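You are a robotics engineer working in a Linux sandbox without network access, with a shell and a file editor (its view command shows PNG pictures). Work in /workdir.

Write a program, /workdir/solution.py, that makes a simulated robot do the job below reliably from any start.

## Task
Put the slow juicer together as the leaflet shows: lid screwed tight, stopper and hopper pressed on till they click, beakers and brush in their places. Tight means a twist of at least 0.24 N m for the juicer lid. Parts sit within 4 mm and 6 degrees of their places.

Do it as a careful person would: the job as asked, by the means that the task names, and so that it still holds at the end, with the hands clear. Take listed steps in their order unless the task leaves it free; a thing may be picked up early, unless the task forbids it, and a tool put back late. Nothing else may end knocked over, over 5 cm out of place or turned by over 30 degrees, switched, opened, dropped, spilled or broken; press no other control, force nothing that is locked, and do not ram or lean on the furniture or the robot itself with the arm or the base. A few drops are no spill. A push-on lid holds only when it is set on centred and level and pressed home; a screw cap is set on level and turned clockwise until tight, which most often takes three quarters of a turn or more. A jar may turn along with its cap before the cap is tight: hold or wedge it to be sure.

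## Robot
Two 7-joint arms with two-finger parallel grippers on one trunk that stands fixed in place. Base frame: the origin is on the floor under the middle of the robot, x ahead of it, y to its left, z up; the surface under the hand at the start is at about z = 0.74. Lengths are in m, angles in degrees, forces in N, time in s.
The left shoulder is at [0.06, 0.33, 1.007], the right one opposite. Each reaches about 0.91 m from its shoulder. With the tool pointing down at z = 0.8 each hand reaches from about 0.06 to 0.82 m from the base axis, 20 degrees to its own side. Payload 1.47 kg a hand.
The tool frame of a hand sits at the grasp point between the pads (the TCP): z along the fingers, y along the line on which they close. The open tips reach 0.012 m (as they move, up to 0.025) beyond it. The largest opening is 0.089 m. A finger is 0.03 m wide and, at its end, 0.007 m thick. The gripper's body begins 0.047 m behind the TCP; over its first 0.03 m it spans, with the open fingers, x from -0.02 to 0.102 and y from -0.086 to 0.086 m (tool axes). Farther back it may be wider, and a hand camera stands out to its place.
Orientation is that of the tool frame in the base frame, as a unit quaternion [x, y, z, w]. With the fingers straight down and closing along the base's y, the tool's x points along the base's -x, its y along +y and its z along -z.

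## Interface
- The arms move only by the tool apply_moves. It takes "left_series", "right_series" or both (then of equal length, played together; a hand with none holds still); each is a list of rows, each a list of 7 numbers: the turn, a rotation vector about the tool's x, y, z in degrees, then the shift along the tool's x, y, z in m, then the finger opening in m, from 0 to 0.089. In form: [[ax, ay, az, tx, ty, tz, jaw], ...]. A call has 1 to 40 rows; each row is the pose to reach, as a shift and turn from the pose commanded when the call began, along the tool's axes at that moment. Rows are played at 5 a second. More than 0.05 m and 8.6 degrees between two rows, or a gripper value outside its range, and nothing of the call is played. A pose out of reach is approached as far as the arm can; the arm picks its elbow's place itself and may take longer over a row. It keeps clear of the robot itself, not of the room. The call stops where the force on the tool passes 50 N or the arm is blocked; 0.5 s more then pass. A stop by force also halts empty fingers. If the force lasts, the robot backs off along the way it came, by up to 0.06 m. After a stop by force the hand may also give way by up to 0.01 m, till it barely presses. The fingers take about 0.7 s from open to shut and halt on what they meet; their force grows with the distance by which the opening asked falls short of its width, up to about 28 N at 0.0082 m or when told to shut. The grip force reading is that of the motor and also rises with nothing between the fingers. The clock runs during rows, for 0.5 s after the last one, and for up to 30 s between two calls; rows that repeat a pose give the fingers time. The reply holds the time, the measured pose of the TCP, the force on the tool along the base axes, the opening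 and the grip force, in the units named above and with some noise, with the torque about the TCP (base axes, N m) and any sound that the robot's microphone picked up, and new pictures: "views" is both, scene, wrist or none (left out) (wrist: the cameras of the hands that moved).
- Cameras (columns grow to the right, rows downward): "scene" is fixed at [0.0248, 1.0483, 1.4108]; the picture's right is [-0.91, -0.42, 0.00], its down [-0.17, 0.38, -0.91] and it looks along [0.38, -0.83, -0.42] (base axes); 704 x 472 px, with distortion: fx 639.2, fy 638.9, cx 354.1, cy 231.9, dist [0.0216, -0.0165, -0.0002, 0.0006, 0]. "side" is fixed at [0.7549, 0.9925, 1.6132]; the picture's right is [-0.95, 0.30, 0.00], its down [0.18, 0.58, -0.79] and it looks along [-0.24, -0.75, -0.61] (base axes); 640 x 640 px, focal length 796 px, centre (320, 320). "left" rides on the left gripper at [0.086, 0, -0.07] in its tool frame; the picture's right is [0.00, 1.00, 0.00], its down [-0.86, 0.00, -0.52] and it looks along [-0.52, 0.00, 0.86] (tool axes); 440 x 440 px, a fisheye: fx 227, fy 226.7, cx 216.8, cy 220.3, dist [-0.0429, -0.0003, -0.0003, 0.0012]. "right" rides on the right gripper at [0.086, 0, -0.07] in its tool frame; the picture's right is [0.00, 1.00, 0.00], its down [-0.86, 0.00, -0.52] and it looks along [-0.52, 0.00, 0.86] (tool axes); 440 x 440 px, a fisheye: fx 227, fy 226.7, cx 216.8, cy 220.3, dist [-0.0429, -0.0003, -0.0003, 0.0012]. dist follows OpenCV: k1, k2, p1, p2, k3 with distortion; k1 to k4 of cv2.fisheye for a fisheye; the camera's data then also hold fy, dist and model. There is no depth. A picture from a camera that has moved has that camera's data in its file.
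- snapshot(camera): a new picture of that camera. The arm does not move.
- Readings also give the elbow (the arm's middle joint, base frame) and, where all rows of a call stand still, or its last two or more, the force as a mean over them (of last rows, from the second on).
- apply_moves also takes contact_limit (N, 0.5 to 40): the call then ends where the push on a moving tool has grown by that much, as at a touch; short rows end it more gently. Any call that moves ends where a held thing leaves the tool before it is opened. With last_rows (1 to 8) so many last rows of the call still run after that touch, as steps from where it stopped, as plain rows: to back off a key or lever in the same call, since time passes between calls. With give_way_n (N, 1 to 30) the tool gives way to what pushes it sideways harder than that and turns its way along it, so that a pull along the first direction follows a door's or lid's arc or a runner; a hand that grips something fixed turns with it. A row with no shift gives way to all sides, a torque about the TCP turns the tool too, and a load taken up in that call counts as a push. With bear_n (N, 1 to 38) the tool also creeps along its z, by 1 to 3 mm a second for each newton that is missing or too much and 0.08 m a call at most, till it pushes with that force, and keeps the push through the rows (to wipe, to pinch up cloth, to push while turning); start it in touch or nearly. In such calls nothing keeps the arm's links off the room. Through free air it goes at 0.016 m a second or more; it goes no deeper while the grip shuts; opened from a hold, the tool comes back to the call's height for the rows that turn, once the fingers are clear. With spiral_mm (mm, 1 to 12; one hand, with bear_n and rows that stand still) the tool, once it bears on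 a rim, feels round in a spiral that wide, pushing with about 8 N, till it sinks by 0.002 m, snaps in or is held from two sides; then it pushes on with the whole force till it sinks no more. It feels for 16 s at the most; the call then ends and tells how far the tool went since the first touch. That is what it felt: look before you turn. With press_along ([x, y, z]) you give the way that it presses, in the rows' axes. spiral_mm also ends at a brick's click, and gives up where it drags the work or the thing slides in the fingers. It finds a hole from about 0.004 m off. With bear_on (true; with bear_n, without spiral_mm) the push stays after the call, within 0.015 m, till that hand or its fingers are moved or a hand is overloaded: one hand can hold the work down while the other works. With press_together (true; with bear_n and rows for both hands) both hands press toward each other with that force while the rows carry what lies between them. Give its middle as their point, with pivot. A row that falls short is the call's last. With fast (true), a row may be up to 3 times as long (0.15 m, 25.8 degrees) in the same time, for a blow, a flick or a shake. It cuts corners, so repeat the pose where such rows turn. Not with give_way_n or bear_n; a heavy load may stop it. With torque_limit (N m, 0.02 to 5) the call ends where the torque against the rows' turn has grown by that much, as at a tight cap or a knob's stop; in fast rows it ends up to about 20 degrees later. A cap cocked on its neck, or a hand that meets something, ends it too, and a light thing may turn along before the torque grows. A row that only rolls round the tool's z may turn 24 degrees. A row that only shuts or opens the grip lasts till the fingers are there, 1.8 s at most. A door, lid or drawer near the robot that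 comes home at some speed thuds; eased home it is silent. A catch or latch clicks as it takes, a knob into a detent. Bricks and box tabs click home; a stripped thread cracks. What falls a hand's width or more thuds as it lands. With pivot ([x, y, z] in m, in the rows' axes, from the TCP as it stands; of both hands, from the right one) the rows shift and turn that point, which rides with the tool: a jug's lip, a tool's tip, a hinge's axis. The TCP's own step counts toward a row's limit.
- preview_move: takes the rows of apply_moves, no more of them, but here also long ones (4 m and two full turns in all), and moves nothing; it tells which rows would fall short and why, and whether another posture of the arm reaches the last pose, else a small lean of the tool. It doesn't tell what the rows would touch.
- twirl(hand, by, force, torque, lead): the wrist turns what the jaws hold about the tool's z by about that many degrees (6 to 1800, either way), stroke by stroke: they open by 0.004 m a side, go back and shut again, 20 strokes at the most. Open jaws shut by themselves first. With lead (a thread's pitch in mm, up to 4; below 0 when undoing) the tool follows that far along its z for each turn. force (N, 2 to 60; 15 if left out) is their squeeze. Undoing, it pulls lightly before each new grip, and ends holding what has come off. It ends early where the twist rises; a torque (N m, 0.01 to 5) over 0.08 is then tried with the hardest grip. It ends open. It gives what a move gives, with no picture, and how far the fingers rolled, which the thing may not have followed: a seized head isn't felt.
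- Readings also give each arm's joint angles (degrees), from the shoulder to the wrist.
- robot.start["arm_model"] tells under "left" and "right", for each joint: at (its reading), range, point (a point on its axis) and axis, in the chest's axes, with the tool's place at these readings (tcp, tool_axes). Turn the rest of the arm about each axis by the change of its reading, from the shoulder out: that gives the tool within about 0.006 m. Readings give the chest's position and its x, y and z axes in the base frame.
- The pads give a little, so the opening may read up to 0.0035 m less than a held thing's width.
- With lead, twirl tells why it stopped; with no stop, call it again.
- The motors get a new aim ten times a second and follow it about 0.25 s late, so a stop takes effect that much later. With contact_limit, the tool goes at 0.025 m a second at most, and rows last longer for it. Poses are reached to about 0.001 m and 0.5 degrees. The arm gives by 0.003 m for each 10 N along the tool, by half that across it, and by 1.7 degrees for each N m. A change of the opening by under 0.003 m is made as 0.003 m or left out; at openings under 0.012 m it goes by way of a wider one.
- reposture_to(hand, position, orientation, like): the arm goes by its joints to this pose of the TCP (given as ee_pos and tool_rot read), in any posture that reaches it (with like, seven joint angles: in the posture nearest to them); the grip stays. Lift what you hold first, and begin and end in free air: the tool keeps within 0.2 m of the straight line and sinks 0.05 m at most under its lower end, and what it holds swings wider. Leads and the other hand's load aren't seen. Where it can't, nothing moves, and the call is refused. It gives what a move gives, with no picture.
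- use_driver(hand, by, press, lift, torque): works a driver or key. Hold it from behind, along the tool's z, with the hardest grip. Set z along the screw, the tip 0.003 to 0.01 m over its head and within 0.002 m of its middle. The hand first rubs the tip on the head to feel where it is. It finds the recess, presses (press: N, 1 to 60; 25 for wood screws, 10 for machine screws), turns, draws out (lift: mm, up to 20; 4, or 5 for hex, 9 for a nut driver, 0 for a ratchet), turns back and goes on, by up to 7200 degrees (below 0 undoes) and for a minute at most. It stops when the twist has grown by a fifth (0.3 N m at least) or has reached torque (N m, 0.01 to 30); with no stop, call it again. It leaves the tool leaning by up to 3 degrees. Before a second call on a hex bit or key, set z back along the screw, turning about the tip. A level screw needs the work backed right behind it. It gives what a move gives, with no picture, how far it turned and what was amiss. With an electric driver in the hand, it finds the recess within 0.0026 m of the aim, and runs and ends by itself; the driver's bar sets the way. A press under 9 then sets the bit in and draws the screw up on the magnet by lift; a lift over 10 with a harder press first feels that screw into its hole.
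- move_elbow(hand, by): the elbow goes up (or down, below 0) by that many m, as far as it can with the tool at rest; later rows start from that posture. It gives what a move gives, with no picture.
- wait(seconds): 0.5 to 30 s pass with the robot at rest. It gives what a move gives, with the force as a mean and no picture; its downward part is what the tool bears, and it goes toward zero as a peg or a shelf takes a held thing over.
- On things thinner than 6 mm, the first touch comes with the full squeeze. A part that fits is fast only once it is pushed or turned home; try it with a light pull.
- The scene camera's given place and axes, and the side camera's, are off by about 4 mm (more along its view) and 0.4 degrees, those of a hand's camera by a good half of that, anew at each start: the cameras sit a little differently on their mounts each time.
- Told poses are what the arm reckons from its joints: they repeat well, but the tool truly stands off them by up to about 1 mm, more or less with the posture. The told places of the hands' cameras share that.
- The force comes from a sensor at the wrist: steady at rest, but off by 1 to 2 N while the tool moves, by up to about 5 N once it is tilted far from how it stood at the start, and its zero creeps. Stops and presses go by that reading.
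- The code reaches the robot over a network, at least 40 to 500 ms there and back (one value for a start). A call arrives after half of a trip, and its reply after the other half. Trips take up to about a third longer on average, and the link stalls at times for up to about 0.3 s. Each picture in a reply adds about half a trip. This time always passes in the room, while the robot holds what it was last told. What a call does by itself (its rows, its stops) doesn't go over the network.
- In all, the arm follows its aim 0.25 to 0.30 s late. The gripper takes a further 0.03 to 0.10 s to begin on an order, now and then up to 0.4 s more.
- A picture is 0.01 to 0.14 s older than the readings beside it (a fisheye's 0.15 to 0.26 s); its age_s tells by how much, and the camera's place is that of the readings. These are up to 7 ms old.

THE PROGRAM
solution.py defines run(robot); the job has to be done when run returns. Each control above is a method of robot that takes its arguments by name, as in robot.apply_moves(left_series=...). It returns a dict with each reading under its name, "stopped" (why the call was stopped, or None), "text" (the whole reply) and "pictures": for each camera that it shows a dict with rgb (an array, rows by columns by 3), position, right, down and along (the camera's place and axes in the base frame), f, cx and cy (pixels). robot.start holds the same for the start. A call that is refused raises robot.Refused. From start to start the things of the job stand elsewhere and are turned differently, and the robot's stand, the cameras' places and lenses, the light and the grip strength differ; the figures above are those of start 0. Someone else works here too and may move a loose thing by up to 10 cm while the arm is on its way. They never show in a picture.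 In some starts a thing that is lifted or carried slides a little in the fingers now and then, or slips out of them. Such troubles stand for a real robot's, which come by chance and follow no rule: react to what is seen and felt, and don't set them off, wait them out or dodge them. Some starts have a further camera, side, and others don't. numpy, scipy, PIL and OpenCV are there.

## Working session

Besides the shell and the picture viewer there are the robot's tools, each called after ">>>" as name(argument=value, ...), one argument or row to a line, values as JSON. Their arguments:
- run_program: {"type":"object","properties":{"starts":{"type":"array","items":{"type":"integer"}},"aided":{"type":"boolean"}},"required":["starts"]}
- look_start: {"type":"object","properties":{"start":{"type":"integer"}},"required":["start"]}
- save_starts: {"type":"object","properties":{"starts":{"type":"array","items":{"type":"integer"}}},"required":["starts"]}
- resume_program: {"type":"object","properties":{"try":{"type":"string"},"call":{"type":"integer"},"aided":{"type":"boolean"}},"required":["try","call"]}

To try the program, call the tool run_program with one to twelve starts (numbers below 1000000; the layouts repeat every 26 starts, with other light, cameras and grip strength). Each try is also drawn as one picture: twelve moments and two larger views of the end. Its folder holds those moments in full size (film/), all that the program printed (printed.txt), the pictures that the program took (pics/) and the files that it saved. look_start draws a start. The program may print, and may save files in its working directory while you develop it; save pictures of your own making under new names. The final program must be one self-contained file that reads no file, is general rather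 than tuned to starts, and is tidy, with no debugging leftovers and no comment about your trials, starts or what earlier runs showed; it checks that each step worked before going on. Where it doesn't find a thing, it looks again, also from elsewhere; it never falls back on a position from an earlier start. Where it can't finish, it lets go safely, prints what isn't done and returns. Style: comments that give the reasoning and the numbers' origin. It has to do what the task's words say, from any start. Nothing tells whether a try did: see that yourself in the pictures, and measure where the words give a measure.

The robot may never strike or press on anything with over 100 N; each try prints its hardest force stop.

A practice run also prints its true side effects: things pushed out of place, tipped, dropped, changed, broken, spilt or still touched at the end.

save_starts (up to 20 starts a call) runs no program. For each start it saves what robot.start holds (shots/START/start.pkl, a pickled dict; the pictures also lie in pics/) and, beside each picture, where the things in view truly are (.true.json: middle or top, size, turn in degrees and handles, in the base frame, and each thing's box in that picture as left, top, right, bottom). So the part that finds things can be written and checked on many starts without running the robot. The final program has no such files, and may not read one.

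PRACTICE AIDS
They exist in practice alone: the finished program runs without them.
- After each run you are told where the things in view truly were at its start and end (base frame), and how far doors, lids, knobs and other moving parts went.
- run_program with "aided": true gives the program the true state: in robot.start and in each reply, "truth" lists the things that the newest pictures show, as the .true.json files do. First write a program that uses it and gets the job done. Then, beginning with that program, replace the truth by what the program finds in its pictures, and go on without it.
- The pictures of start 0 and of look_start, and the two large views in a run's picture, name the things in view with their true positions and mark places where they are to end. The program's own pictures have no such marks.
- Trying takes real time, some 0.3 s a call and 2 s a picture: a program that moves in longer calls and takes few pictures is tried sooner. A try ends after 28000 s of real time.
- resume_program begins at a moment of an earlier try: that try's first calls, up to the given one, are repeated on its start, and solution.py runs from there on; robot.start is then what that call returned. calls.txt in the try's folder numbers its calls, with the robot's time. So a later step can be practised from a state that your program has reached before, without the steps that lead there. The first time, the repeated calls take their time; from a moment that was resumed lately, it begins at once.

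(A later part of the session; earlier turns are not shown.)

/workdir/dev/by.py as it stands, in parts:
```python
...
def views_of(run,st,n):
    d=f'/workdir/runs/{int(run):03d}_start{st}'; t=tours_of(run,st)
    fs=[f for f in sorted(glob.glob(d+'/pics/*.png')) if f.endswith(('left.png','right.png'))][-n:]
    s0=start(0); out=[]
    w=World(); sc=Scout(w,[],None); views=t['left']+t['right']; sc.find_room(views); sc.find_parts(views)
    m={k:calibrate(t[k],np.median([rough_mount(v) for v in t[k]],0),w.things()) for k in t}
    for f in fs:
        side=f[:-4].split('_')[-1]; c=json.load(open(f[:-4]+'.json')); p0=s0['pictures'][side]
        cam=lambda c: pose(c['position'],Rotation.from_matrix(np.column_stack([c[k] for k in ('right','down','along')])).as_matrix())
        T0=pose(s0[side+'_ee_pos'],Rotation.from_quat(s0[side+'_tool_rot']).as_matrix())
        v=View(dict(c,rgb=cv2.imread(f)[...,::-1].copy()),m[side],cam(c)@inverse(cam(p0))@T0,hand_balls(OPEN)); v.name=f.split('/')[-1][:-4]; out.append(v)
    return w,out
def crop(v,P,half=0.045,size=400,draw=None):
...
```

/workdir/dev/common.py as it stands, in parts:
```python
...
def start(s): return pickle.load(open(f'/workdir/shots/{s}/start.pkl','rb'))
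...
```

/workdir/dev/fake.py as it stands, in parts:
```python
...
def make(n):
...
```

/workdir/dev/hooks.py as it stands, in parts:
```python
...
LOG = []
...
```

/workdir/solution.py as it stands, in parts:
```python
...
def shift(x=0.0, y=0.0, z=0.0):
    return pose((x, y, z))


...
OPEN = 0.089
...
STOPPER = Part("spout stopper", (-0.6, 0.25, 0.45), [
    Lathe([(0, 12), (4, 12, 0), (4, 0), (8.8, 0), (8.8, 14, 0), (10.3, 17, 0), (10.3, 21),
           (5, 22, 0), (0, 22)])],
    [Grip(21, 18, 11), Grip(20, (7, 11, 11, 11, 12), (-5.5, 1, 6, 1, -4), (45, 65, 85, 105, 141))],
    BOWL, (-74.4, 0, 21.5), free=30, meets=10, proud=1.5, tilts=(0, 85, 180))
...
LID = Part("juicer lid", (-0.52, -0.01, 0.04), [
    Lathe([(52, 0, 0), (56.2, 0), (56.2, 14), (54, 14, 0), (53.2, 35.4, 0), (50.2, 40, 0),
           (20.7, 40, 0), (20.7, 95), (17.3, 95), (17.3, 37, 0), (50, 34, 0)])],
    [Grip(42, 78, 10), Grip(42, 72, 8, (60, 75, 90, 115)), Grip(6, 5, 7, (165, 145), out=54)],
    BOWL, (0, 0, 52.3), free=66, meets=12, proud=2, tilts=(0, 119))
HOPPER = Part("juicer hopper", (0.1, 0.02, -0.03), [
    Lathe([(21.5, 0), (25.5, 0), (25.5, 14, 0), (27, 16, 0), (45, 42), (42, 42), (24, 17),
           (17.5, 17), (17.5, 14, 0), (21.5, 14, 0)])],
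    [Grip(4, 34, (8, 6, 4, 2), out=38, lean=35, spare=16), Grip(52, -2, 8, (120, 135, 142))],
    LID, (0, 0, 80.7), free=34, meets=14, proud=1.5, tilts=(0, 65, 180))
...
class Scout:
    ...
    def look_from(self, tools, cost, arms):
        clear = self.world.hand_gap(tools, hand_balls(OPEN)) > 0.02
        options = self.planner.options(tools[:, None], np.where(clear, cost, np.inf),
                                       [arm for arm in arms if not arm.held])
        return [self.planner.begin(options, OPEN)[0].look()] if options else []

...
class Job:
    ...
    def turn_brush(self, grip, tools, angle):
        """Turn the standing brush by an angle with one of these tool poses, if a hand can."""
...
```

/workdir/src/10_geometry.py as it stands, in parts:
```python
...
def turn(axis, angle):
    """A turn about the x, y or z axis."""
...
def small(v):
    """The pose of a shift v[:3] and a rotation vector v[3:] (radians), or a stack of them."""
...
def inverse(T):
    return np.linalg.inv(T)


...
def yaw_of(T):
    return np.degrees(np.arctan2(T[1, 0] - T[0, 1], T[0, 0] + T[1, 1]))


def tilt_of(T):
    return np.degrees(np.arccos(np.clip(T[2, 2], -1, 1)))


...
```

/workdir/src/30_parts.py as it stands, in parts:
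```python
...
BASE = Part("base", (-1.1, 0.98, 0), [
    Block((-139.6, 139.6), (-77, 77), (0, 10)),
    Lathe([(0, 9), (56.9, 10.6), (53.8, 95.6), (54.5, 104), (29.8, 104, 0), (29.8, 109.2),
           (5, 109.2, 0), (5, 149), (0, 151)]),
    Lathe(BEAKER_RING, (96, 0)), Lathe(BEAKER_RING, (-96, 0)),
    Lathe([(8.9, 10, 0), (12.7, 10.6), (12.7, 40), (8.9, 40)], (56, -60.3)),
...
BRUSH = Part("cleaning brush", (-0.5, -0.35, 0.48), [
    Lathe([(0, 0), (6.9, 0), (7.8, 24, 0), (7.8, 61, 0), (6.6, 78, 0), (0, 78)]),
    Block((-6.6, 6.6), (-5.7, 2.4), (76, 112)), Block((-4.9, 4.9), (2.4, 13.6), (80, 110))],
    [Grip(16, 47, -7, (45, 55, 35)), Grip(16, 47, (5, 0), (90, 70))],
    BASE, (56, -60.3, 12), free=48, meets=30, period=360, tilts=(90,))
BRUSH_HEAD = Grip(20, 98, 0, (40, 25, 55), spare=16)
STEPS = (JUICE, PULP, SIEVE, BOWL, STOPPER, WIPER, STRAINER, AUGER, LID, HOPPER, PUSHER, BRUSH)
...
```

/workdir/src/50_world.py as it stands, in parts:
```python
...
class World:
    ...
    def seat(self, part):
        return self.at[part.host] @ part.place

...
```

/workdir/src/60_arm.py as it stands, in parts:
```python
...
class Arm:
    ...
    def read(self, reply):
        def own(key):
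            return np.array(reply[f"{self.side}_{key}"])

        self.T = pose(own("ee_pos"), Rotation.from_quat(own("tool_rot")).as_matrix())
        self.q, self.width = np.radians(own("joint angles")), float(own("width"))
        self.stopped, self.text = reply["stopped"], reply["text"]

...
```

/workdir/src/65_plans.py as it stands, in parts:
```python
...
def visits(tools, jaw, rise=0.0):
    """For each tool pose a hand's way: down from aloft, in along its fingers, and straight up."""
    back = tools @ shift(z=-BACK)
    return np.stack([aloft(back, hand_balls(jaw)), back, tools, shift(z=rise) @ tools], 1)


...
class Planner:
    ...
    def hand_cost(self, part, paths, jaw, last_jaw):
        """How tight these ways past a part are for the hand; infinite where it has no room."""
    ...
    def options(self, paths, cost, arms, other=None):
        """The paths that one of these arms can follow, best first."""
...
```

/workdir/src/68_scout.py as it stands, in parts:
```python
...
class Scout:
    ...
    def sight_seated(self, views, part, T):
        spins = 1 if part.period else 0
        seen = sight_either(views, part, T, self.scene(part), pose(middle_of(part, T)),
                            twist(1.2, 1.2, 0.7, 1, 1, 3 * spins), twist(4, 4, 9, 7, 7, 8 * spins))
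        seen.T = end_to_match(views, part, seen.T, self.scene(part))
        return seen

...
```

View /workdir/v/a.png

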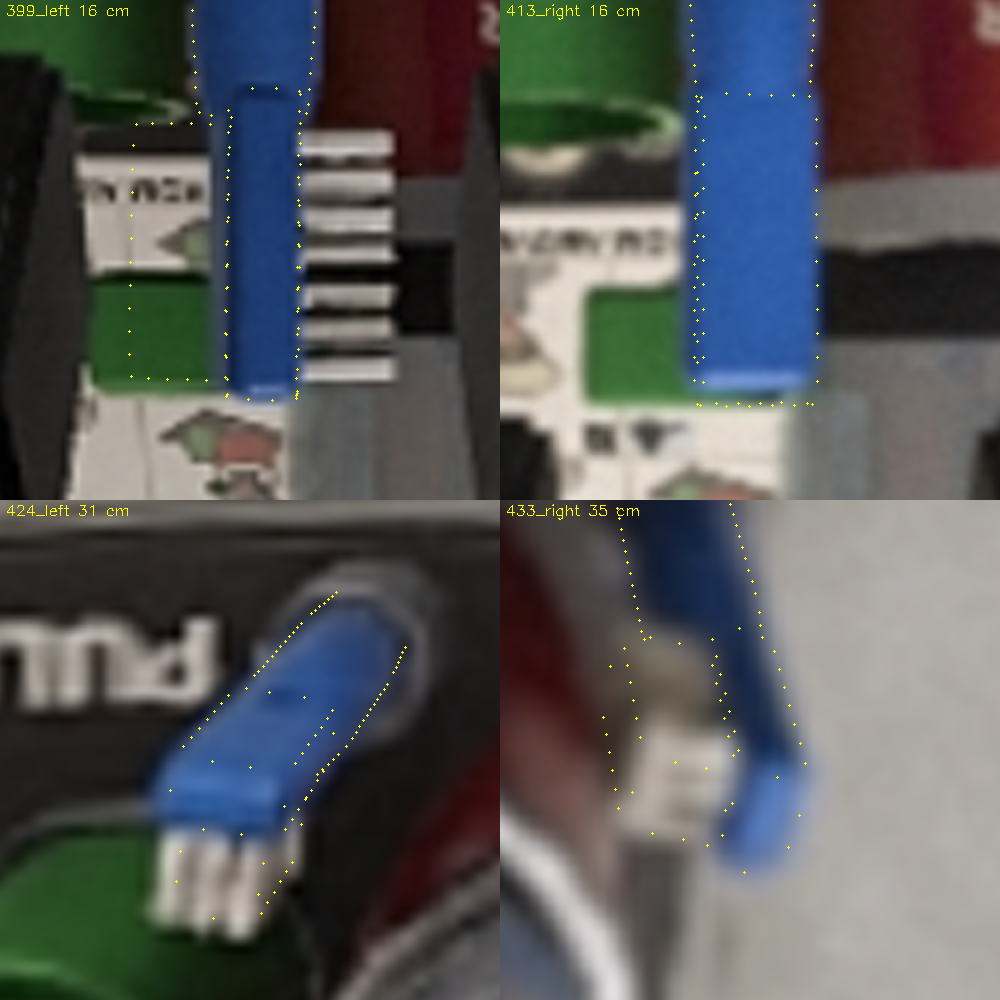

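```bash
cd /workdir; cat dev/hooks.py; cat dev/build.sh; cat dev/bp.py; cat src/60_arm.py; sed -n 1,120p src/65_plans.py
```

```text
# ===== DEV HOOKS =====
import pickle, sys, time, traceback
np.set_printoptions(precision=1, suppress=True, linewidth=200)
TRUE_NAME = {'base': 'juicer base'}
ALL = {p.name: p for p in (BASE,) + STEPS}
LOG = []
STATE = {'truth': None, 'n': 0, 'pic': 0, 't': 0, 'job': None}
OFFS = {'juicing bowl': (-0.0015, 0.0095), 'cleaning brush': (0, 0.0035), 'auger': (0.0005, 0.00085)}
def true_of(part, truth=None):
    for t in (truth or STATE['truth'] or []):
        if t['name'] == TRUE_NAME.get(part.name, part.name): return t
def centre_of(part, T):
    return carry(T, np.array([*OFFS.get(part.name, (0, 0)), part.solid.height / 2]))[0]
def true_pose(part, t):
    T = turn('z', t['yaw'])
    if part is BRUSH and t['tilt'] > 45: T = T @ turn('x', -90) @ turn('z', 90)
    T[:3, 3] = t['centre'] - centre_of(part, T)
    return T
def descr(part, T):
    c = centre_of(part, T); t = true_of(part)
    s = f"c={c*1e3} yaw={yaw_of(T):.1f} tilt={tilt_of(T):.1f}"
    if t: s += f" | err={(c-t['centre'])*1e3} tyaw={t['yaw']} ttilt={t['tilt']}"
    return s
class Spy:
    def __init__(s, r): s.r = r; s.start = r.start; s.Refused = r.Refused
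    def __getattr__(s, name):
        def call(**kw):
            try: rep = getattr(s.r, name)(**kw); STATE['n'] += 1
            except s.Refused as e:
                print('REFUSED', name, e, {k: np.round(v, 3).tolist() if isinstance(v, list) else v for k, v in kw.items()}); raise
            STATE['t'] = rep.get('time', STATE['t'])
            if name == 'snapshot':
                STATE['truth'] = rep.get('truth'); return rep
            side = kw.get('hand') or ('left' if 'left_series' in kw else 'right' if 'right_series' in kw else STATE.get('side', 'left')); STATE['side'] = side
            extra = [l for l in rep['text'].split('\n') if l and not l.startswith(('time', 'left_', 'right_', 'chest', 'pictures')) and 'joints allow' not in l]
            opts = {k: (len(v) if k.endswith('series') else v) for k, v in kw.items() if k not in ('hand', 'position', 'orientation', 'like', 'press_along', 'seconds')}
            print(f"    #{STATE['n']} t={rep['time']:.1f} {name[:5]} {side[0]} p={np.array(rep[side+'_ee_pos'])*1e3} F={rep[side+'_wrist_force']} M={rep[side+'_torque']} w={rep[side+'_width']*1e3:.1f} q={np.round(rep[side+'_joint angles']).astype(int).tolist()} {opts} {extra or ''}")
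            return rep
        return call
def wrap_method(cls, name, after):
    f = getattr(cls, name)
    def g(self, *a, **k):
        t = time.process_time(); r = f(self, *a, **k); after(self, r, time.process_time() - t, *a); return r
    setattr(cls, name, g)
def _look(arm, view, dt, *a):
    w = arm.world
    LOG.append(dict(n=STATE['n'], side=arm.side, tool=arm.T, jaw=arm.width, mount=arm.mount, truth=STATE['truth'], at={p.name: T for p, T in w.at.items()},
                    held=arm.held and arm.held.name, hold=arm.hold, fitted=[p.name for p in w.fitted], fastened=[p.name for p in w.fastened], grip=arm.held and arm.held.grips.index(arm.grip), lost={p.name: T for p, T in w.lost.items()}, wall=w.wall, leaflet=w.leaflet,
                    mounts={a.side: a.mount for a in (arm, arm.other)}, jaws={a.side: a.jaw for a in (arm, arm.other)}, cam={k: v for k, v in view.picture.items() if k != 'rgb'}))
def brief(p, r): return f"{p.name} s={r.score:.2f} n={r.count} {'' if r.sure else 'UNSURE '}{descr(p, r.T)}"
def wrap_fn(name, after):
    f = globals()[name]
    def g(*a, **k):
        r = f(*a, **k); after(r, sys._getframe(1 + (sys._getframe(1).f_code.co_name == 'measure')).f_code.co_name, *a); return r
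    globals()[name] = g
def install():
    attempt = Job.attempt
    def traced(job, action, *a):
        def act():
            try: action(*a)
            except Setback: raise
            except Exception: print(traceback.format_exc()); raise
        return attempt(job, act)
    Job.attempt = traced
    wrap_method(Arm, 'look', _look)
    wrap_fn('sight_resting', lambda r, by, v, p, *a: print(f"  {by} {brief(p, r)}"))
    wrap_fn('sight_either', lambda r, by, v, p, T, *a: by != "examine" and print(f"  {by} {brief(p, r)} d={apart(T, r.T)[0]*1e3:.1f}"))
    wrap_method(Planner, 'first_move', lambda j, r, dt, p: print(f"PLAN {p.name} " + (f"cost={r[0].cost:.1f} {r[0].arm.side} grip={p.grips.index(r[0].grip)} pitch={180-tilt_of(r[0].grip.tools[r[0].index]):.0f}" + ('' if r[1] is None else f" RELAY {r[1][:2,3]*1e3} tilt={tilt_of(r[1]):.0f}") if r[0] else 'none') + f" {dt:.1f}s"))
    wrap_method(Planner, 'rakes', lambda j, r, dt, p: print(f"RAKE {p.name} {np.isfinite(r[1]).sum()}/{len(r[1])} {dt:.0f}s"))
    wrap_method(Planner, 'carriage', lambda j, r, dt, *a: r[1] is None and print("PLAN carriage none"))
    wrap_fn('in_place', lambda r, by, p, T, seat, slack: print(f"  in_place {p.name} {r} off={(middle_of(p, T) - middle_of(p, seat))*1e3} tilt={tilt_of(T):.1f} yaw={yaw_of(inverse(seat) @ T):.1f}"))
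    wrap_method(Search, 'examine', lambda j, r, dt, *a: r.merit and print(f"  search {sys._getframe(2).f_code.co_name} {j.part.name} {descr(j.part, r.T)} merit={r.merit:.2f}"))
    wrap_method(Search, 'closely', lambda j, r, dt, T: print(f"CLOSELY {j.part.name} from {descr(j.part, T)} merit={r.merit:.2f} {dt:.0f}s"))
    wrap_method(Scout, 'make_sure', lambda j, r, dt, v, p, g: r is None and print(f"VAIN {p.name} {descr(p, g.T)}"))
    wrap_method(Scout, 'find_room', lambda j, r, dt, *a: print(f"ROOM wall={j.world.wall:.3f} leaflet={j.world.leaflet[:2,3]*1e3} {yaw_of(j.world.leaflet):.1f}"))
    wrap_method(Scout, 'hunt', lambda j, r, dt, p: print(f"HUNT {p.name} {descr(p, j.world.at[p])} {dt:.0f}s"))
def restore(job, l):
    w = job.world; w.at = Poses({ALL[n]: T for n, T in l['at'].items()}); w.fitted = {ALL[n] for n in l['fitted']}; w.wall, w.leaflet = l['wall'], l['leaflet']
    STATE['n'] = l['n']; w.fastened = {ALL[n] for n in l['fastened']}; w.lost = {ALL[n]: T for n, T in l.get('lost', {}).items()}
    for a in job.arms:
        a.mount, a.jaw = l['mounts'][a.side], l['jaws'][a.side]
        if a.side == l['side'] and l['held']: a.held, a.hold = ALL[l['held']], l['hold']; a.grip = a.held.grips[l['grip']]
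    return job.arms[l['side'] == 'right']
RESUME = None
_run = run
def run(robot):
    install()
    try:
        spy = Spy(robot)
        if RESUME:
            l, st = pickle.loads(__import__('base64').b64decode(RESUME))
            spy.start = {**st, **robot.wait(seconds=0.5)}; job = Job(spy); arm = restore(job, l); STATE['n'] += 1
            job.scout.camera = View(robot.snapshot(camera=arm.side)['pictures'][arm.side], arm.mount, arm.T, hand_balls(OPEN)); go_on(job, arm)
        else:
            _run(spy)
    except Exception:
        print(traceback.format_exc())
    try: pickle.dump([robot.snapshot(camera=c).get('truth') for c in ('scene', 'right')], open('end.pkl', 'wb'))
    except Exception: pass
    pickle.dump(LOG, open('log.pkl', 'wb'))
    print('cpu', time.process_time()); print(' ' * 2600)
#!/bin/sh
# build.sh [dev [extra.py]]
cd /workdir; cat src/*.py > solution.py
if [ "$1" = dev ]; then cat dev/hooks.py $2 >> solution.py; fi
python -c "import solution"; rm -rf __pycache__

# ===== DEV: only take close pictures of the lying brush =====
def work(job):
    w, pl = job.world, job.planner
    for p in list(w.at):
        if p is not BRUSH and p is not BASE and 0: w.at.pop(p)
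    T = w.at[BRUSH]; rng = np.random.default_rng(1)
    grip = BRUSH.grips[0]
    paths, cost = pl.grip_visits(BRUSH, grip, T, T @ grip.tools)
    opts = pl.options(paths, cost, job.arms)[:14]
    for j in rng.permutation(len(opts))[:4]:
        try:
            arm, k = pl.begin([opts[j]], grip.open); arm.look()
            arm.move(paths[k, 1], contact_limit=6); arm.look()
        except Setback as s: print('Setback', s)
Job.work = work


# ---------------------------------------------------------------------------
# One arm: its calls to the robot, and the planning of its ways
# ---------------------------------------------------------------------------

# Loose parts may be moved unseen, so hands travel above the tallest of them, which is 96 mm.
CRUISE = TABLE + 0.115


def underside(tools, balls):
    return (carry(tools, balls[:, :3])[..., 2] - balls[:, 3]).min(-1)


def aloft(tools, balls):
    """The tool poses, raised as far as it takes for all the balls to be at cruising height."""
    raised = tools.copy()
    raised[..., 2, 3] += np.maximum(0, CRUISE - underside(tools, balls))
    return raised


def ball_gap(middles, radii, others, other_radii):
    """The least gap between two sets of balls, for each of n postures."""
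    squares = (np.sum(middles ** 2, -1)[..., None] + np.sum(others ** 2, -1)[..., None, :]
               - 2 * middles @ np.swapaxes(others, -1, -2))
    return (np.sqrt(np.abs(squares)) - radii[:, None] - other_radii).min((-1, -2))


class Arm:
    def __init__(self, robot, side, world):
        self.robot, self.side, self.world = robot, side, world
        self.chain = Chain(robot.start, side)
        self.inward = -np.sign(self.chain.shoulder[1])
        self.column = self.chain.shoulder - np.outer([0.0, 0.07, 0.14, 0.21], UP)
        self.other = None
        self.mount = np.zeros(6)
        self.jaw = OPEN
        self.held = self.grip = None      # the part in the fingers, and how it was taken
        self.hold = None                  # its pose in the tool frame
        self.clicked = False
        self.read(robot.start)
        self.aim = self.T                 # the pose from which the next rows count
        # At rest the hand hangs close before its own shoulder, clear of the other arm's work.
        rest = pose(self.chain.shoulder + [0.24, 0, 0.04]) @ turn("z", 180) @ POINT_DOWN
        self.resting = self.chain.postures(rest[None], np.radians([10 * self.inward]))[0][0]

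    # -- calls

    def read(self, reply):
        def own(key):
            return np.array(reply[f"{self.side}_{key}"])

        self.T = pose(own("ee_pos"), Rotation.from_quat(own("tool_rot")).as_matrix())
        self.q, self.width = np.radians(own("joint angles")), float(own("width"))
        self.stopped, self.text = reply["stopped"], reply["text"]

    def call(self, control, aim, **arguments):
        """One call to the robot. aim is the pose that it commands if nothing stops it, if known."""
        self.read(getattr(self.robot, control)(**arguments))
        # Rows count from the commanded pose, which the reading lags by up to 1 mm.
        arrived = aim is not None and not self.stopped and apart(self.T, aim)[0] < 4 * MM
        self.aim = aim if arrived else self.T
        self.clicked |= bool(re.search("heard:.*(snap|click)", self.text))
        if self.held and (self.width < self.grip.width / 3 or "left the tool" in self.text):
            lost, self.held = self.held, None
            self.world.lose(lost, standing(*middle_of(lost, self.T @ self.hold)[:2]))
            raise Setback(f"the {lost.name} slipped out of the fingers")

    def play(self, poses, **options):
        rows = inverse(self.aim) @ np.array(poses)
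        spins = Rotation.from_matrix(rows[:, :3, :3]).as_rotvec(degrees=True)
        series = np.c_[spins, rows[:, :3, 3], np.full(len(rows), self.jaw)].tolist()
        self.call("apply_moves", None if "bear_n" in options else poses[-1],
                  **{f"{self.side}_series": series}, **options)

    def line(self, A, B, step):
        distance, angle = apart(A, B)
        count = int(max(distance / step, angle / 6)) + 1
        return [between(A, B, (k + 1) / count) for k in range(count)]

    def move(self, *goals, step=0.02, **options):
        """Straight from goal to goal, a step a row. Tells whether nothing stopped it."""
        poses = [T for A, B in zip((self.aim, *goals), goals) for T in self.line(A, B, step)]
        for first in range(0, len(poses), 40):
            self.play(poses[first:first + 40], **options)
            if self.stopped:
                return False
        return True

    def bear_down(self, newtons, **options):
        """Press straight down for a second, however the tool leans."""
        down = -self.aim[2, :3]
        self.play([self.aim] * 5, bear_n=newtons, press_along=down.tolist(), **options)

    def set_jaw(self, jaw):
        if jaw != self.jaw:
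            self.jaw = jaw
            self.play([self.aim])

    def wait(self):
        self.call("wait", self.aim, seconds=0.5)

    def look(self):
        self.wait()                       # a picture is up to 0.26 s older than its readings
        picture = self.robot.snapshot(camera=self.side)["pictures"][self.side]
        return View(picture, self.mount, self.T, hand_balls(self.width))

    # -- clearance

    def balls(self):
        """Balls over the hand and what it holds, in the tool frame."""
        balls = hand_balls(self.width)
        if self.held:
            load = carry(self.hold, self.held.solid.points)
            balls = np.vstack([balls, np.c_[load, np.full(len(load), 2 * MM)]])
        return balls

    def body(self, q):
        """Middles and radii of a few balls over the whole arm, for the other one to avoid."""
        tools, points, axes = self.chain.forward(q[None])
        links, radii = self.chain.link_balls(points, axes)
        return (np.vstack([links[0], self.column, carry(tools[0], HAND_HULL[:, :3])]),
                np.r_[radii, [COLUMN] * len(self.column), HAND_HULL[:, 3]])

    def gaps(self, q, other, balls=None):
        """Clearances (n x k) of postures from the robot and, for links and balls, from the room."""
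        tools, points, axes = self.chain.forward(q)
        links, radii = self.chain.link_balls(points, axes)
        sizes = HAND_HULL if balls is None else balls
        hand = carry(tools, sizes[:, :3])
        gaps = [self.world.gaps(links, radii).min(1),
                ball_gap(links, radii, *other) - 0.02,
                ball_gap(hand, sizes[:, 3], *other) - 0.02,
                ball_gap(hand, sizes[:, 3], links[:, :4], radii[:4]) - 0.01,
                ball_gap(hand, sizes[:, 3], self.column, COLUMN) - 0.01]
        if balls is not None:
            gaps += [self.world.hand_gap(tools, balls), underside(tools, balls) - (CRUISE - 0.035)]
        return np.column_stack(gaps)

    # -- planning

    def follow(self, q, paths, other=None):
        """The cost of following each path of tool poses (n x m) from each posture.

        It grows with tightness and stretch, and is infinite where the arm cannot follow.
        The other arm is at rest, unless its posture is given.
        """
        other = self.other.body(self.other.resting if other is None else other)
        able, gap, bend = True, AMPLE, np.inf
        for goals in np.swapaxes(paths, 0, 1):
            q, reached = self.chain.solve(q, goals, rounds=7)
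            able = able & reached & self.chain.easy(q)
            gap, bend = np.minimum(gap, self.gaps(q, other).min(1)), np.minimum(bend, q[:, 3])
        stretch = np.maximum(0, (60 - np.degrees(bend)) / 12) ** 2
        return np.where(able & (gap > 4 * MM), 3 * (1 - gap / AMPLE) + stretch, np.inf)

    def reach(self, paths, cost, other=None):
        """For each path, the best posture to begin it in, and its cost added to the one given."""
        swivels = self.inward * np.array([10.0, 30.0, 55.0, -15.0])
        costs = np.full((len(paths), len(swivels)), np.inf)
        firsts = np.zeros((*costs.shape, 7))
        path, choice = np.nonzero(np.isfinite(cost)[:, None] & (costs > 0))
        if len(path):
            swivel = np.radians(swivels[choice])
            firsts[path, choice], able = self.chain.postures(paths[path, 0], swivel)
            path, choice = path[able], choice[able]
        if len(path):
            costs[path, choice] = (cost[path] + 0.15 * choice
                                   + self.follow(firsts[path, choice], paths[path], other))
        return firsts[np.arange(len(paths)), costs.argmin(1)], costs.min(1)

    def detours(self, q):
        """Postures above q, and drawn in from it toward the shoulder or the table's middle."""
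        tool = self.chain.forward(q[None])[0][0]
        lures = (0, (0.0, 0.04, 0.14)), ([0.33, 0.2 * self.inward, 0], (0.08, 0.2))
        pulls = [far * unit((self.chain.shoulder + toward - tool[:3, 3]) * [1, 1, 0])
                 for toward, fars in lures for far in fars]
        goals = np.array([pose(rise * UP + pull) @ tool
                          for rise in (0.0, 0.05, 0.12, 0.2, 0.3) for pull in pulls])[1:]
        found, reached = self.chain.solve(np.tile(q, (len(goals), 1)), goals, rounds=14)
        return found[reached]

    def wriggles(self, q):
        """Postures scattered round q, for a corner from which no plain detour leads."""
        return q + np.random.default_rng(0).normal(0, 0.35, (80, 7))

    def legs(self, a, b):
        """The postures that part the way from a to b into calls of reposture_to.

        Each stays well within what that control allows, so it has no cause to go another way.
        """
        path = self.chain.forward(np.linspace(a, b, 15))[0][:, :3, 3]
        if (norm(path - np.linspace(path[0], path[-1], 15)).max() < 0.13
                and path[:, 2].min() > path[[0, -1], 2].min() - 0.03):
            return [b]
        return self.legs(a, (a + b) / 2) + self.legs((a + b) / 2, b)

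    def route(self, goal, stops):
        """The quickest clear way to a posture, if any: the postures to pass, joint by joint."""
        other, balls = self.other.body(self.other.q), self.balls()
        roomy = self.chain.easy(stops) & (self.gaps(stops, other, balls) > 0).all(1)
        nodes = np.vstack([self.q, goal, stops[roomy]])
        ends = self.chain.forward(nodes[:2])[0][:, :3, 3]
        at_ends = self.gaps(nodes[:2], other, balls).clip(None, 0.012) - 3 * MM

        @cache
        def clear(a, b):
            length = np.abs(nodes[b] - nodes[a]) @ LEVERS
            q = np.linspace(nodes[a], nodes[b], int(length / 0.02) + 3)
            path = self.chain.forward(q)[0][:, :3, 3]
            # Close to a tight end the way may be as tight; farther off it keeps 2 cm.
            need = np.min(at_ends + 0.1 * norm(path[:, None] - ends)[..., None], 1)
            return all((self.gaps(q[k::3], other, balls) >= need[k::3].clip(None, 0.02)).all()
                       for k in range(3))

        moves = np.abs(nodes[:, None] - nodes)
        seconds = 1.2 + moves.max(2) / 0.9 + 0.2 * norm(moves)    # 1.2 s a call, 0.9 rad a second
        while (before := dijkstra(seconds, indices=1, return_predecessors=True)[1])[0] >= 0:
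            way = [0]
            while way[-1] != 1:
                way.append(before[way[-1]])
            blocked = next(((a, b) for a, b in zip(way, way[1:]) if not clear(a, b)), None)
            if not blocked:
                return [q for a, b in zip(way, way[1:]) for q in self.legs(nodes[a], nodes[b])]
            seconds[blocked] = seconds[blocked[::-1]] = np.inf
        return []

    def rise(self):
        """Straight up to cruising height, or as near to it as the arm has reach and room for."""
        way = np.linspace(self.aim, aloft(self.aim, self.balls()), 8)
        q, reached = self.chain.solve(np.tile(self.q, (len(way), 1)), way, rounds=12)
        clear = self.gaps(q, self.other.body(self.other.q)).min(1) > 0
        high = way[max(np.flatnonzero(reached & clear & self.chain.easy(q)), default=0)]
        if high[2, 3] > self.aim[2, 3] + 8 * MM:
            self.move(high)

    def swing(self, q, halvings=3):
        """One leg of a route. The robot keeps wider margins, and refuses fewer short legs."""
        tool = self.chain.forward(q[None])[0][0]
        try:
            self.call("reposture_to", tool, hand=self.side, position=tool[:3, 3].tolist(),
                      orientation=Rotation.from_matrix(tool[:3, :3]).as_quat().tolist(),
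                      like=np.degrees(q).tolist())
        except self.robot.Refused:
            if halvings:
                self.swing((self.q + q) / 2, halvings - 1)
                self.swing(q, halvings - 1)
            else:
                self.move(tool, contact_limit=5)
        if self.stopped or apart(self.T, tool)[0] > 0.01:
            raise Setback(f"the {self.side} arm was held up on its way")

    def travel(self, goal):
        """Tells whether there was a way to the posture."""
        if np.abs(goal - self.q).max() < np.radians(2):
            return True
        self.rise()
        stops = np.vstack([self.detours(self.q), self.detours(goal)])
        way = (self.route(goal, stops)
               or self.route(goal, np.vstack([stops, self.wriggles(self.q), self.wriggles(goal)])))
        for q in way:
            self.swing(q)
        return bool(way)

    def rest(self):
        if not self.travel(self.resting):
            raise Setback(f"the {self.side} arm has no clear way back")


# ---------------------------------------------------------------------------
# Choosing an arm, a grip and a posture
# ---------------------------------------------------------------------------

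BACK = 0.045                              # this far back along its fingers a hand is off any part
LOW = 0.035                               # how high a part is carried over the bare table
PULLS = np.vstack([far * SPINS[:, :3, 0] for far in (0.07, 0.16)])     # out of a tight spot
SET_DOWN = 5 * MM                         # a part put aside may drop so far, to spare the fingers

Option = namedtuple("Option", "cost arm index q grip", defaults=[None])


def visits(tools, jaw, rise=0.0):
    """For each tool pose a hand's way: down from aloft, in along its fingers, and straight up."""
    back = tools @ shift(z=-BACK)
    return np.stack([aloft(back, hand_balls(jaw)), back, tools, shift(z=rise) @ tools], 1)


def rise_from(part, T):
    """How far a part has to go straight up from T; on the juicer, first out of what it is in."""
    return LOW + part.free * (part.solid.lowest(T) > TABLE + 8 * MM)


def spin_costs(part):
    """What it costs to put a part on its seat turned by each of AROUND from the leaflet's way.

    The bowl's lug fits one way only. The others would fit any way; the brush can be turned later.
    """
    off = np.abs(wrap(AROUND, part.period or 1))
    costs = {BOWL: np.where(off, np.inf, 0), WIPER: np.where(off, 4, 0), BRUSH: off / 60}
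    return costs.get(part, 0 * off)


def aside_costs(part, place):
    """The same for a place on the table, where no spout or bristle may point down."""
    return np.where(part.solid.lowest(place @ SPINS) > TABLE - 1.5 * MM, 0, np.inf)


class Planner:
    def __init__(self, world, arms):
        self.world, self.arms = world, arms
        self.random = np.random.default_rng(0)
        # So that tries at a step differ: the postures begun in, and chance added to all costs.
        self.tried, self.whim = [], 0.0

    def hand_cost(self, part, paths, jaw, last_jaw):
        """How tight these ways past a part are for the hand; infinite where it has no room."""
        palm = self.world.hand_gap(paths[:, 2], PALM_BALLS).clip(None, 0.02)
        fingers = np.where(palm > 3 * MM, AMPLE, 0)
        for k in range(paths.shape[1] - 1, 0, -1):
            live = fingers > 0
            poses = np.linspace(paths[live, k - 1], paths[live, k], 4, axis=1)
            balls = hand_balls(last_jaw if k == paths.shape[1] - 1 else jaw)
            gaps = self.world.hand_gap(poses, balls, part).min(1)
            fingers[live] = np.minimum(fingers[live], gaps)
        return np.where(fingers > 0.3 * MM,
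                        2 * (1 - fingers.clip(None, 0.01) / 0.01) + 2 * (1 - palm / 0.02), np.inf)

    def grip_visits(self, part, grip, T, tools):
        paths = visits(tools, grip.open, rise_from(part, T))
        return paths, self.hand_cost(part, paths, grip.open, grip.width)

    def touch_visits(self, part, touches):
        paths = visits(self.world.at[part] @ touches.tools, touches.jaw)
        return paths, self.hand_cost(part, paths, touches.jaw, touches.jaw) + touches.rank

    def reach(self, arm, paths, cost, other=None):
        q, cost = arm.reach(paths, cost, other)
        repeats = sum(norm(q - before) < 0.3 for by, before in self.tried if by is arm)
        return q, cost + 2 * repeats + self.whim * self.random.random(len(cost))

    def options(self, paths, cost, arms, other=None):
        """The paths that one of these arms can follow, best first."""
        found = []
        for arm in arms:
            q, costs = self.reach(arm, paths, cost, other)
            costs += 0.1 * norm(q - arm.q)
            found += [Option(costs[k], arm, k, q[k]) for k in np.flatnonzero(np.isfinite(costs))]
        return sorted(found, key=lambda option: option.cost)

    def access(self, part, T):
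        """For each arm and grip, the postures and costs of its tool poses on a part at T."""
        found = {}
        for order, grip in enumerate(part.grips):
            paths, cost = self.grip_visits(part, grip, T, T @ grip.tools)
            for arm in self.arms:
                found[arm, grip] = self.reach(arm, paths, cost + grip.rank / 2 + 1.5 * order)
        return found

    def link(self, here, there, spin_cost):
        """The best Option with which a part can be taken in one place and let go in another."""
        found, sides = [], len(AROUND)
        for (arm, grip), (q0, cost0) in here.items():
            # A grip arrives in the same style, from any side at the cost of that spin.
            (q1, cost1), each = there[arm, grip], np.arange(len(q0))[:, None]
            onward = each // sides * sides + (each + np.arange(sides)) % sides
            swing = norm(q1[onward] - q0[:, None])      # over half a turn, rows go the wrong way
            cost = np.where(grip.takes, cost0, np.inf) + 0.1 * norm(q0 - arm.q) + np.min(
                cost1[onward] + spin_cost + 0.3 * swing + 4 * (swing > 2.8), 1)
            found.append(Option(cost.min(), arm, cost.argmin(), q0[cost.argmin()], grip))
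        return min(found, key=lambda option: option.cost)

    def first_move(self, part):
        """How to take a part, and where to set it down for a new grip if no one grip will do."""
        world = self.world
        places = [world.at[part], *world.places_aside(part)]

        @cache
        def access(k, rise):
            return self.access(part, shift(z=rise) @ (world.seat(part) if k is None else places[k]))

        @cache
        def move(a, b):
            if b is None:
                return self.link(access(a, 0), access(b, part.proud + part.drop), spin_costs(part))
            return self.link(access(a, 0), access(b, SET_DOWN), aside_costs(part, places[b]))

        ways = [(0.0, [0])]
```

```bash
cd /workdir; export OMP_NUM_THREADS=1; cat > dev/by3.py <<'E'
exec(open('/workdir/dev/by.py').read().split("if sys.argv[0].endswith('by.py')")[0])
w,vs=views_of(sys.argv[1],sys.argv[2],8); B=w.at[BASE]
for p in STEPS: w.at[p]=w.seat(p); w.fitted.add(p)
sc=Scout(w,[],None); S=w.seat(BRUSH)
v=vs[3]
for g in (70,75,80,85,90,95,100,105):
    s=sc.sight_seated([v],BRUSH,S@turn('z',g)); print(v.name,'%d->%.1f (%.2f t%.1f)'%(g,yaw_of(inverse(S)@s.T),s.score,tilt_of(s.T)))
print(vs[0].name,vs[1].name)
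import pickle; pickle.dump(dict(at={p.name:T for p,T in w.at.items()},wall=w.wall,leaflet=w.leaflet,mounts={'left':small(np.zeros(6)),'right':None}),open('/tmp/w422.pkl','wb'))
E
python3 dev/by3.py 57 422
cat > dev/hq.py <<'E'
# feasibility of a head grip on the finished juicer, all layouts
exec(open('/workdir/dev/fake.py').read())
for n in range(26):
    r,j=make(n); w=j.world
    for p in STEPS: w.at[p]=w.seat(p); w.fitted.add(p)
    T=w.at[BRUSH]; res=[]
    for name,tools in (('y',BRUSH_HEAD.tools[::12]),('x',BRUSH_HEAD.tools[6::12])):
        paths=visits(T@tools,BRUSH_HEAD.open)[:,:3]; paths=np.hstack([paths,paths[:,1:2]])
        cost=j.planner.hand_cost(BRUSH,paths,BRUSH_HEAD.open,BRUSH_HEAD.open); o=j.planner.options(paths,cost,j.arms)
        res.append(f"{name}: hand {np.isfinite(cost).sum()} arm {len(o)} "+(f"{o[0].cost:.1f} {o[0].arm.side}" if o else ''))
    print(n,np.round(w.at[BASE][:2,3],2).tolist(),round(yaw_of(w.at[BASE])),*res)
E
python3 dev/hq.py
```

```text
399_left 70->76.3 (0.66 t1.3)
399_left 75->77.6 (0.67 t1.3)
399_left 80->78.3 (0.67 t1.4)
399_left 85->79.6 (0.66 t1.5)
399_left 90->90.0 (0.58 t2.5)
399_left 95->91.2 (0.53 t2.6)
399_left 100->94.1 (0.56 t2.6)
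399_left 105->97.0 (0.58 t2.7)
382_left 385_left
0 [0.58, -0.04] -92 y: hand 6 arm 6 0.4 right x: hand 6 arm 12 0.3 left
1 [0.58, -0.02] -86 y: hand 6 arm 6 0.3 right x: hand 6 arm 12 0.2 left
2 [0.59, -0.03] -90 y: hand 6 arm 6 0.3 right x: hand 6 arm 12 0.2 left
3 [0.59, -0.02] -90 y: hand 6 arm 6 0.4 right x: hand 6 arm 12 0.3 left
4 [0.64, 0.03] 9 y: hand 4 arm 0  x: hand 6 arm 6 0.3 right
5 [0.58, -0.02] 85 y: hand 6 arm 6 0.5 left x: hand 6 arm 0 
6 [0.6, -0.03] -93 y: hand 6 arm 6 0.4 right x: hand 6 arm 12 0.2 left
7 [0.58, -0.03] -89 y: hand 6 arm 6 0.4 right x: hand 6 arm 12 0.2 left
8 [0.59, -0.04] -91 y: hand 6 arm 6 0.3 right x: hand 6 arm 12 0.2 left
9 [0.62, -0.01] -83 y: hand 6 arm 6 0.4 right x: hand 6 arm 12 0.2 left
10 [0.59, -0.03] -90 y: hand 6 arm 6 0.4 right x: hand 6 arm 12 0.2 left
11 [0.58, -0.01] -91 y: hand 6 arm 8 0.4 right x: hand 6 arm 12 0.3 left
12 [0.6, -0.03] -86 y: hand 6 arm 6 0.3 right x: hand 6 arm 12 0.2 left
13 [0.59, -0.13] -90 y: hand 6 arm 6 0.4 right x: hand 6 arm 12 0.4 right
14 [0.58, -0.13] -89 y: hand 6 arm 6 0.4 right x: hand 6 arm 9 0.4 right
15 [0.59, -0.08] -91 y: hand 6 arm 6 0.4 right x: hand 6 arm 12 0.3 left
16 [0.6, -0.03] -94 y: hand 6 arm 6 0.4 right x: hand 6 arm 12 0.3 left
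17 [0.6, -0.03] -87 y: hand 6 arm 6 0.4 right x: hand 6 arm 12 0.2 left
18 [0.59, -0.05] -91 y: hand 6 arm 6 0.4 right x: hand 6 arm 12 0.2 left
19 [0.59, -0.07] -97 y: hand 6 arm 6 0.4 right x: hand 6 arm 12 0.2 left
20 [0.59, -0.02] -90 y: hand 6 arm 6 0.3 right x: hand 6 arm 12 0.2 left
21 [0.59, -0.02] -93 y: hand 6 arm 6 0.4 right x: hand 6 arm 12 0.2 left
22 [0.58, -0.12] -89 y: hand 6 arm 6 0.4 right x: hand 6 arm 12 0.4 right
23 [0.59, -0.03] -90 y: hand 6 arm 6 0.3 right x: hand 6 arm 12 0.2 left
24 [0.61, -0.05] -88 y: hand 6 arm 6 0.4 right x: hand 6 arm 12 0.2 left
25 [0.57, -0.05] -90 y: hand 6 arm 6 0.3 right x: hand 6 arm 11 0.2 left
```

```bash
cd /workdir; export OMP_NUM_THREADS=1; sed -n 120,230p src/65_plans.py; sed -i 's/    return w,out$/    w.mounts=m\n    return w,out/' dev/by.py
cat > dev/resume_end.py <<'E'
# resume_end.py RUN START extra.py : dev build that goes on from the END of a finished FINAL try
exec(open('/workdir/dev/by.py').read().split("if sys.argv[0].endswith('by.py')")[0])
import base64,os
w,vs=views_of(sys.argv[1],sys.argv[2],1)
for p in STEPS: w.at[p]=w.seat(p); w.fitted.add(p)
n=int(open(f'/workdir/runs/{int(sys.argv[1]):03d}_start{sys.argv[2]}/calls.txt').read().strip().split('\n')[-1].split()[0])
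l=dict(n=n,at={p.name:T for p,T in w.at.items()},fitted=[p.name for p in w.fitted],fastened=[p.name for p in (STOPPER,LID,HOPPER)],wall=w.wall,leaflet=w.leaflet,mounts=w.mounts,jaws=dict(left=OPEN,right=OPEN),side='left',held=None)
st=start(int(sys.argv[2])%26); st={k:st[k] for k in ('arm_model','chest position','chest axes')}
os.system(f'/workdir/dev/build.sh dev {sys.argv[3]}')
open('/workdir/solution.py','a').write(f"\nRESUME = {base64.b64encode(pickle.dumps((l,st)))!r}\n")
print('resume at call',n,'base',w.at[BASE][:2,3]*1e3,yaw_of(w.at[BASE]))
E
cat > dev/byd.py <<'E'

# ===== DEV: close pictures of the standing brush at several turns =====
def go_on(job, arm):
    w, sc = job.world, job.scout
    grips = (BRUSH_HEAD, BRUSH_HEAD.tools[::6]), (BRUSH.grips[0], BRUSH.grips[0].tools)
    for angle in (0, 9, 9, -14):
        if angle:
            w.at[BRUSH] = w.seat(BRUSH)
            try: any(job.turn_brush(*g, angle) for g in grips)
            except Setback as s: print('Setback', s)
        S = w.seat(BRUSH)
        for style in (4, 5, 1, 0):
            for side in range(0, 24, 3):
                tools = S @ BRUSH_HEAD.tools[[style * 24 + side]] @ shift(z=-0.035)
                if angle and style in (0, 1) and side % 6 == 0: continue
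                try:
                    if sc.look_from(tools, np.zeros(1), job.arms): LOG[-1]['tag'] = (style, side)
                except Setback as s: print('Setback', s)
E
python3 dev/resume_end.py 57 422 dev/byd.py; ls runs | tail -3
```

```text
        ways = [(0.0, [0])]
        for _ in range(3):
            ended = [(cost + move(way[-1], None).cost, way) for cost, way in ways]
            cost, way = min(ended, default=(np.inf, []))
            if cost < np.inf:
                return (move(0, way[1]), places[way[1]]) if way[1:] else (move(0, None), None)
            ways = [(cost + move(way[-1], k).cost, way + [k]) for cost, way in ways
                    for k in range(1, len(places)) if move(way[-1], k).cost < np.inf]
        return None, None

    def pull_cost(self, part, pull):
        """How hard a part would be to take after a level shift; infinite if that is blocked."""
        world, T = self.world, self.world.at[part]
        swept = carry(T, part.solid.points) + 5 * MM * UP + np.linspace(0, pull, 10)[:, None]

        def meets(*without):
            gaps = world.gaps(swept, 0, *without).min(1)
            return gaps.min() < min(gaps[0], 3 * MM) - 2 * MM

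        if meets(*(set(world.at) - world.fitted)):    # loose parts would only be pushed along
            return np.inf
        easiest = min(cost[grip.takes].min()
                      for (_, grip), (_, cost) in self.access(part, pose(pull) @ T).items())
        off_middle = norm((middle_of(part, T) + pull)[:2] - (0.45, 0))      # both hands reach there
        return min(easiest, 14) + 10 * meets(part) + 20 * off_middle

    def rakes(self, part, count=30000):
        """Ways, drawn by lot, for shut fingertips to come down behind a part and draw it clear."""
        T, lot, tips = self.world.at[part], self.random, finger_balls(0)
        low, middle, tips = part.solid.lowest(T), middle_of(part, T), tips[tips[:, 2] > 0.01]
        cost = np.array([self.pull_cost(part, pull) for pull in PULLS])
        k = lot.choice(np.flatnonzero(cost <= cost.min() + 12), count)
        behind, beside, up, side, lean, spin = lot.uniform(
            (0, -4 * MM, 2 * MM, 0, 0, 0),
            (part.solid.size + 0.03, 4 * MM, middle[2] - low + 5 * MM, 360, 60, 360), (count, 6)).T
        tools = np.tile(np.eye(4), (count, 1, 1))
        attitudes = Rotation.from_euler("ZYZ", np.c_[side, lean, spin], degrees=True)
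        along = unit(PULLS[k])
        tools[:, :3, :3] = attitudes.as_matrix()
        tools[:, :3, 3] = middle - behind[:, None] * along + beside[:, None] * np.cross(UP, along)
        tools = tools @ POINT_DOWN @ shift(z=-tip_depth(0))
        tools[:, 2, 3] += low + up - underside(tools, tips)
        # Within a short way it has to be the tips that meet the part.
        ahead = carry(tools, tips[:, :3]) + 0.014 * along[:, None]
        meet = np.flatnonzero(part.solid.distance(carry(inverse(T), ahead)).min(1) < 0)
        live = meet[self.world.hand_gap(tools[meet], hand_balls(0)) > 1 * MM][:600]
        ends = tools[live]
        ends[:, :3, 3] += PULLS[k[live]]
        paths = np.hstack([visits(tools[live], 0)[:, :3], visits(ends, 0)[:, 2::-1]])
        awkward = lean / 30 + 100 * (up + abs(beside))          # best is upright, low and central
        return paths, self.hand_cost(part, paths, 0, 0) + (cost[k] + awkward)[live]

    def low_ways(self, start, goal, balls):
        """Ways between two tool poses, each as low as is clear, and their costs.

        A part that slips takes least harm from a short fall on the bare table, far from its edge.
        """
        share = np.linspace(0, 1, 22)
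        straight = np.array([between(start, goal, s) for s in share])
        across = np.outer(np.sin(np.pi * share), [*np.cross(UP, (goal - start)[:3, 3]), 0, 0, 0])
        ways = np.array([small(bulge * across) @ straight for bulge in (0, 0.2, -0.2, 0.45, -0.45)])
        if abs(yaw := yaw_of(goal @ inverse(start))) > 120:     # the wrist may need the long way
            others = small(twist(about_z=-np.sign(yaw) * 360 * share)) @ ways
            others[..., 3] = ways[..., 3]
            ways = np.vstack([ways, others])
        gone = np.cumsum(norm(np.diff(ways[..., :2, 3], axis=1, prepend=ways[:, :1, :2, 3])), 1)
        ramps = 2 * np.abs(gone[:, None] - gone[..., None])
        at_start, at_goal = self.world.hand_gap(np.array([start, goal]), balls) - 3 * MM
        need = np.minimum(at_start + 0.2 * gone, at_goal + 0.2 * (gone[:, -1:] - gone))
        need = need.clip(None, 0.025)                           # less only close to a tight end
        depth = ways[..., 2, 3] - underside(ways, balls)
        least = np.full(depth.shape, TABLE + LOW)
        least[:, [0, -1]] = underside(np.array([start, goal]), balls)
        height, tight = np.zeros(depth.shape), np.zeros(depth.shape, bool)
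        for _ in range(30):
            before, height = height, np.max(least[:, None] - ramps, 2)
            ways[..., 2, 3], risen = height + depth, height > before
            if not risen.any():
                break
            tight[risen] = self.world.hand_gap(ways[risen], balls) < need[risen]
            least[tight] = height[tight] + 0.012
        risk = 0.05 + height - TABLE + 3 * np.maximum(0, 0.3 - ways[..., 0, 3])
        return ways, np.where(tight.any(1), np.inf, 30 * risk.mean(1) * gone[:, -1])

    def carriage(self, arm, paths, cost, choices):
        """The path to go on with after a carry, and the low way to its beginning, if any."""
        found, balls = [], arm.balls()
        turns = np.array([apart(arm.aim, path[0])[1] for path in paths])
        for k in sorted(choices, key=lambda k: cost[k] + turns[k] / 90):
            ways, risk = self.low_ways(arm.aim, paths[k, 0], balls)
            onward = np.hstack([ways, np.tile(paths[k], (len(ways), 1, 1, 1))])
            strain = arm.follow(np.tile(arm.q, (len(ways), 1)), onward)
            j = np.argmin(risk + strain)
            if risk[j] + strain[j] < np.inf:
                total = cost[k] + turns[k] / 90 + risk[j] + strain[j]
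                found.append((total, k, [*ways[j], paths[k, 0]]))
                if strain[j] < 1 or len(found) == 4:
                    break
        return min(found)[1:] if found else (None, None)

    def begin(self, options, jaw):
        """Travel to the best option that has a clear way to it, with the other arm at rest."""
        for _, arm, index, q, _ in options[:8]:
            self.tried.append((arm, q))
            arm.other.rest()
            if jaw != arm.jaw:
                arm.rise()
                arm.set_jaw(jaw)
            if arm.travel(q):
                return arm, index
        raise Setback("no hand can get there")
resume at call 390 base [602.  -26.3] -92.9762162837693
057_start420
057_start421
057_start422
```

>>> resume_program(
  try="057_start422",
  call=390,
  aided=true,
)

```text
start 422: the program ran to its end; ended at 1250 s after 167 calls; force stops 0; side effects: none; picture: runs/058_start422/film.png
truly, at the start (base frame, m): juicer base middle [0.603, -0.027, 0.815], turned -93.0 degrees; juice beaker middle [0.421, 0.136, 0.775], turned -96.0 degrees; pulp beaker middle [0.403, -0.254, 0.775], turned -39.0 degrees; foam sieve middle [0.369, 0.029, 0.753], turned -7.0 degrees; juicing bowl middle [0.573, 0.27, 0.771], turned -99.0 degrees; wiper frame middle [0.559, -0.323, 0.77], turned 61.0 degrees; strainer cone middle [0.38, -0.12, 0.775], turned 82.0 degrees; auger middle [0.743, -0.1, 0.782], turned -84.0 degrees; food pusher middle [0.752, -0.237, 0.788], turned 79.0 degrees; cleaning brush middle [0.476, -0.033, 0.748], turned 3.0 degrees; spout stopper middle [0.764, -0.016, 0.751], turned 172.0 degrees; juicer lid middle [0.709, -0.417, 0.787], turned 1.0 degrees; juicer hopper middle [0.723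, 0.189, 0.761], turned 97.0 degrees; feeder flower middle [0.485, 0.415, 0.746], turned -44.0 degrees; bee guard middle [0.555, 0.415, 0.748], turned 90.0 degrees; bee guard middle [0.625, 0.415, 0.748], turned 90.0 degrees
truly, at the end (base frame, m): juicer base middle [0.603, -0.027, 0.815], turned -93.0 degrees; juice beaker middle [0.608, 0.068, 0.787], turned -125.0 degrees; pulp beaker middle [0.598, -0.124, 0.787], turned -21.0 degrees; foam sieve middle [0.608, 0.068, 0.817], turned -13.0 degrees; juicing bowl middle [0.614, -0.026, 0.876], turned -92.0 degrees; wiper frame middle [0.604, -0.027, 0.888], turned 89.0 degrees; strainer cone middle [0.603, -0.028, 0.893], turned 74.0 degrees; auger middle [0.604, -0.029, 0.903], turned -85.0 degrees; food pusher middle [0.605, -0.028, 0.998], turned 78.0 degrees; cleaning brush middle [0.543, -0.082, 0.808], turned -107.0 degrees; spout stopper middle [0.607, 0.046, 0.878], turned -100.0 degrees; juicer lid middle [0.604, -0.028, 0.944], turned -166.0 degrees; juicer hopper middle [0.604, -0.028, 0.999], turned 95.0 degrees; feeder flower middle [0.485, 0.415, 0.746], turned -44.0 degrees; feeder flower middle [0.485, 0.485, 0.746], turned -67.0 degrees; bee guard middle [0.555, 0.415, 0.748], turned 90.0 degrees
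```

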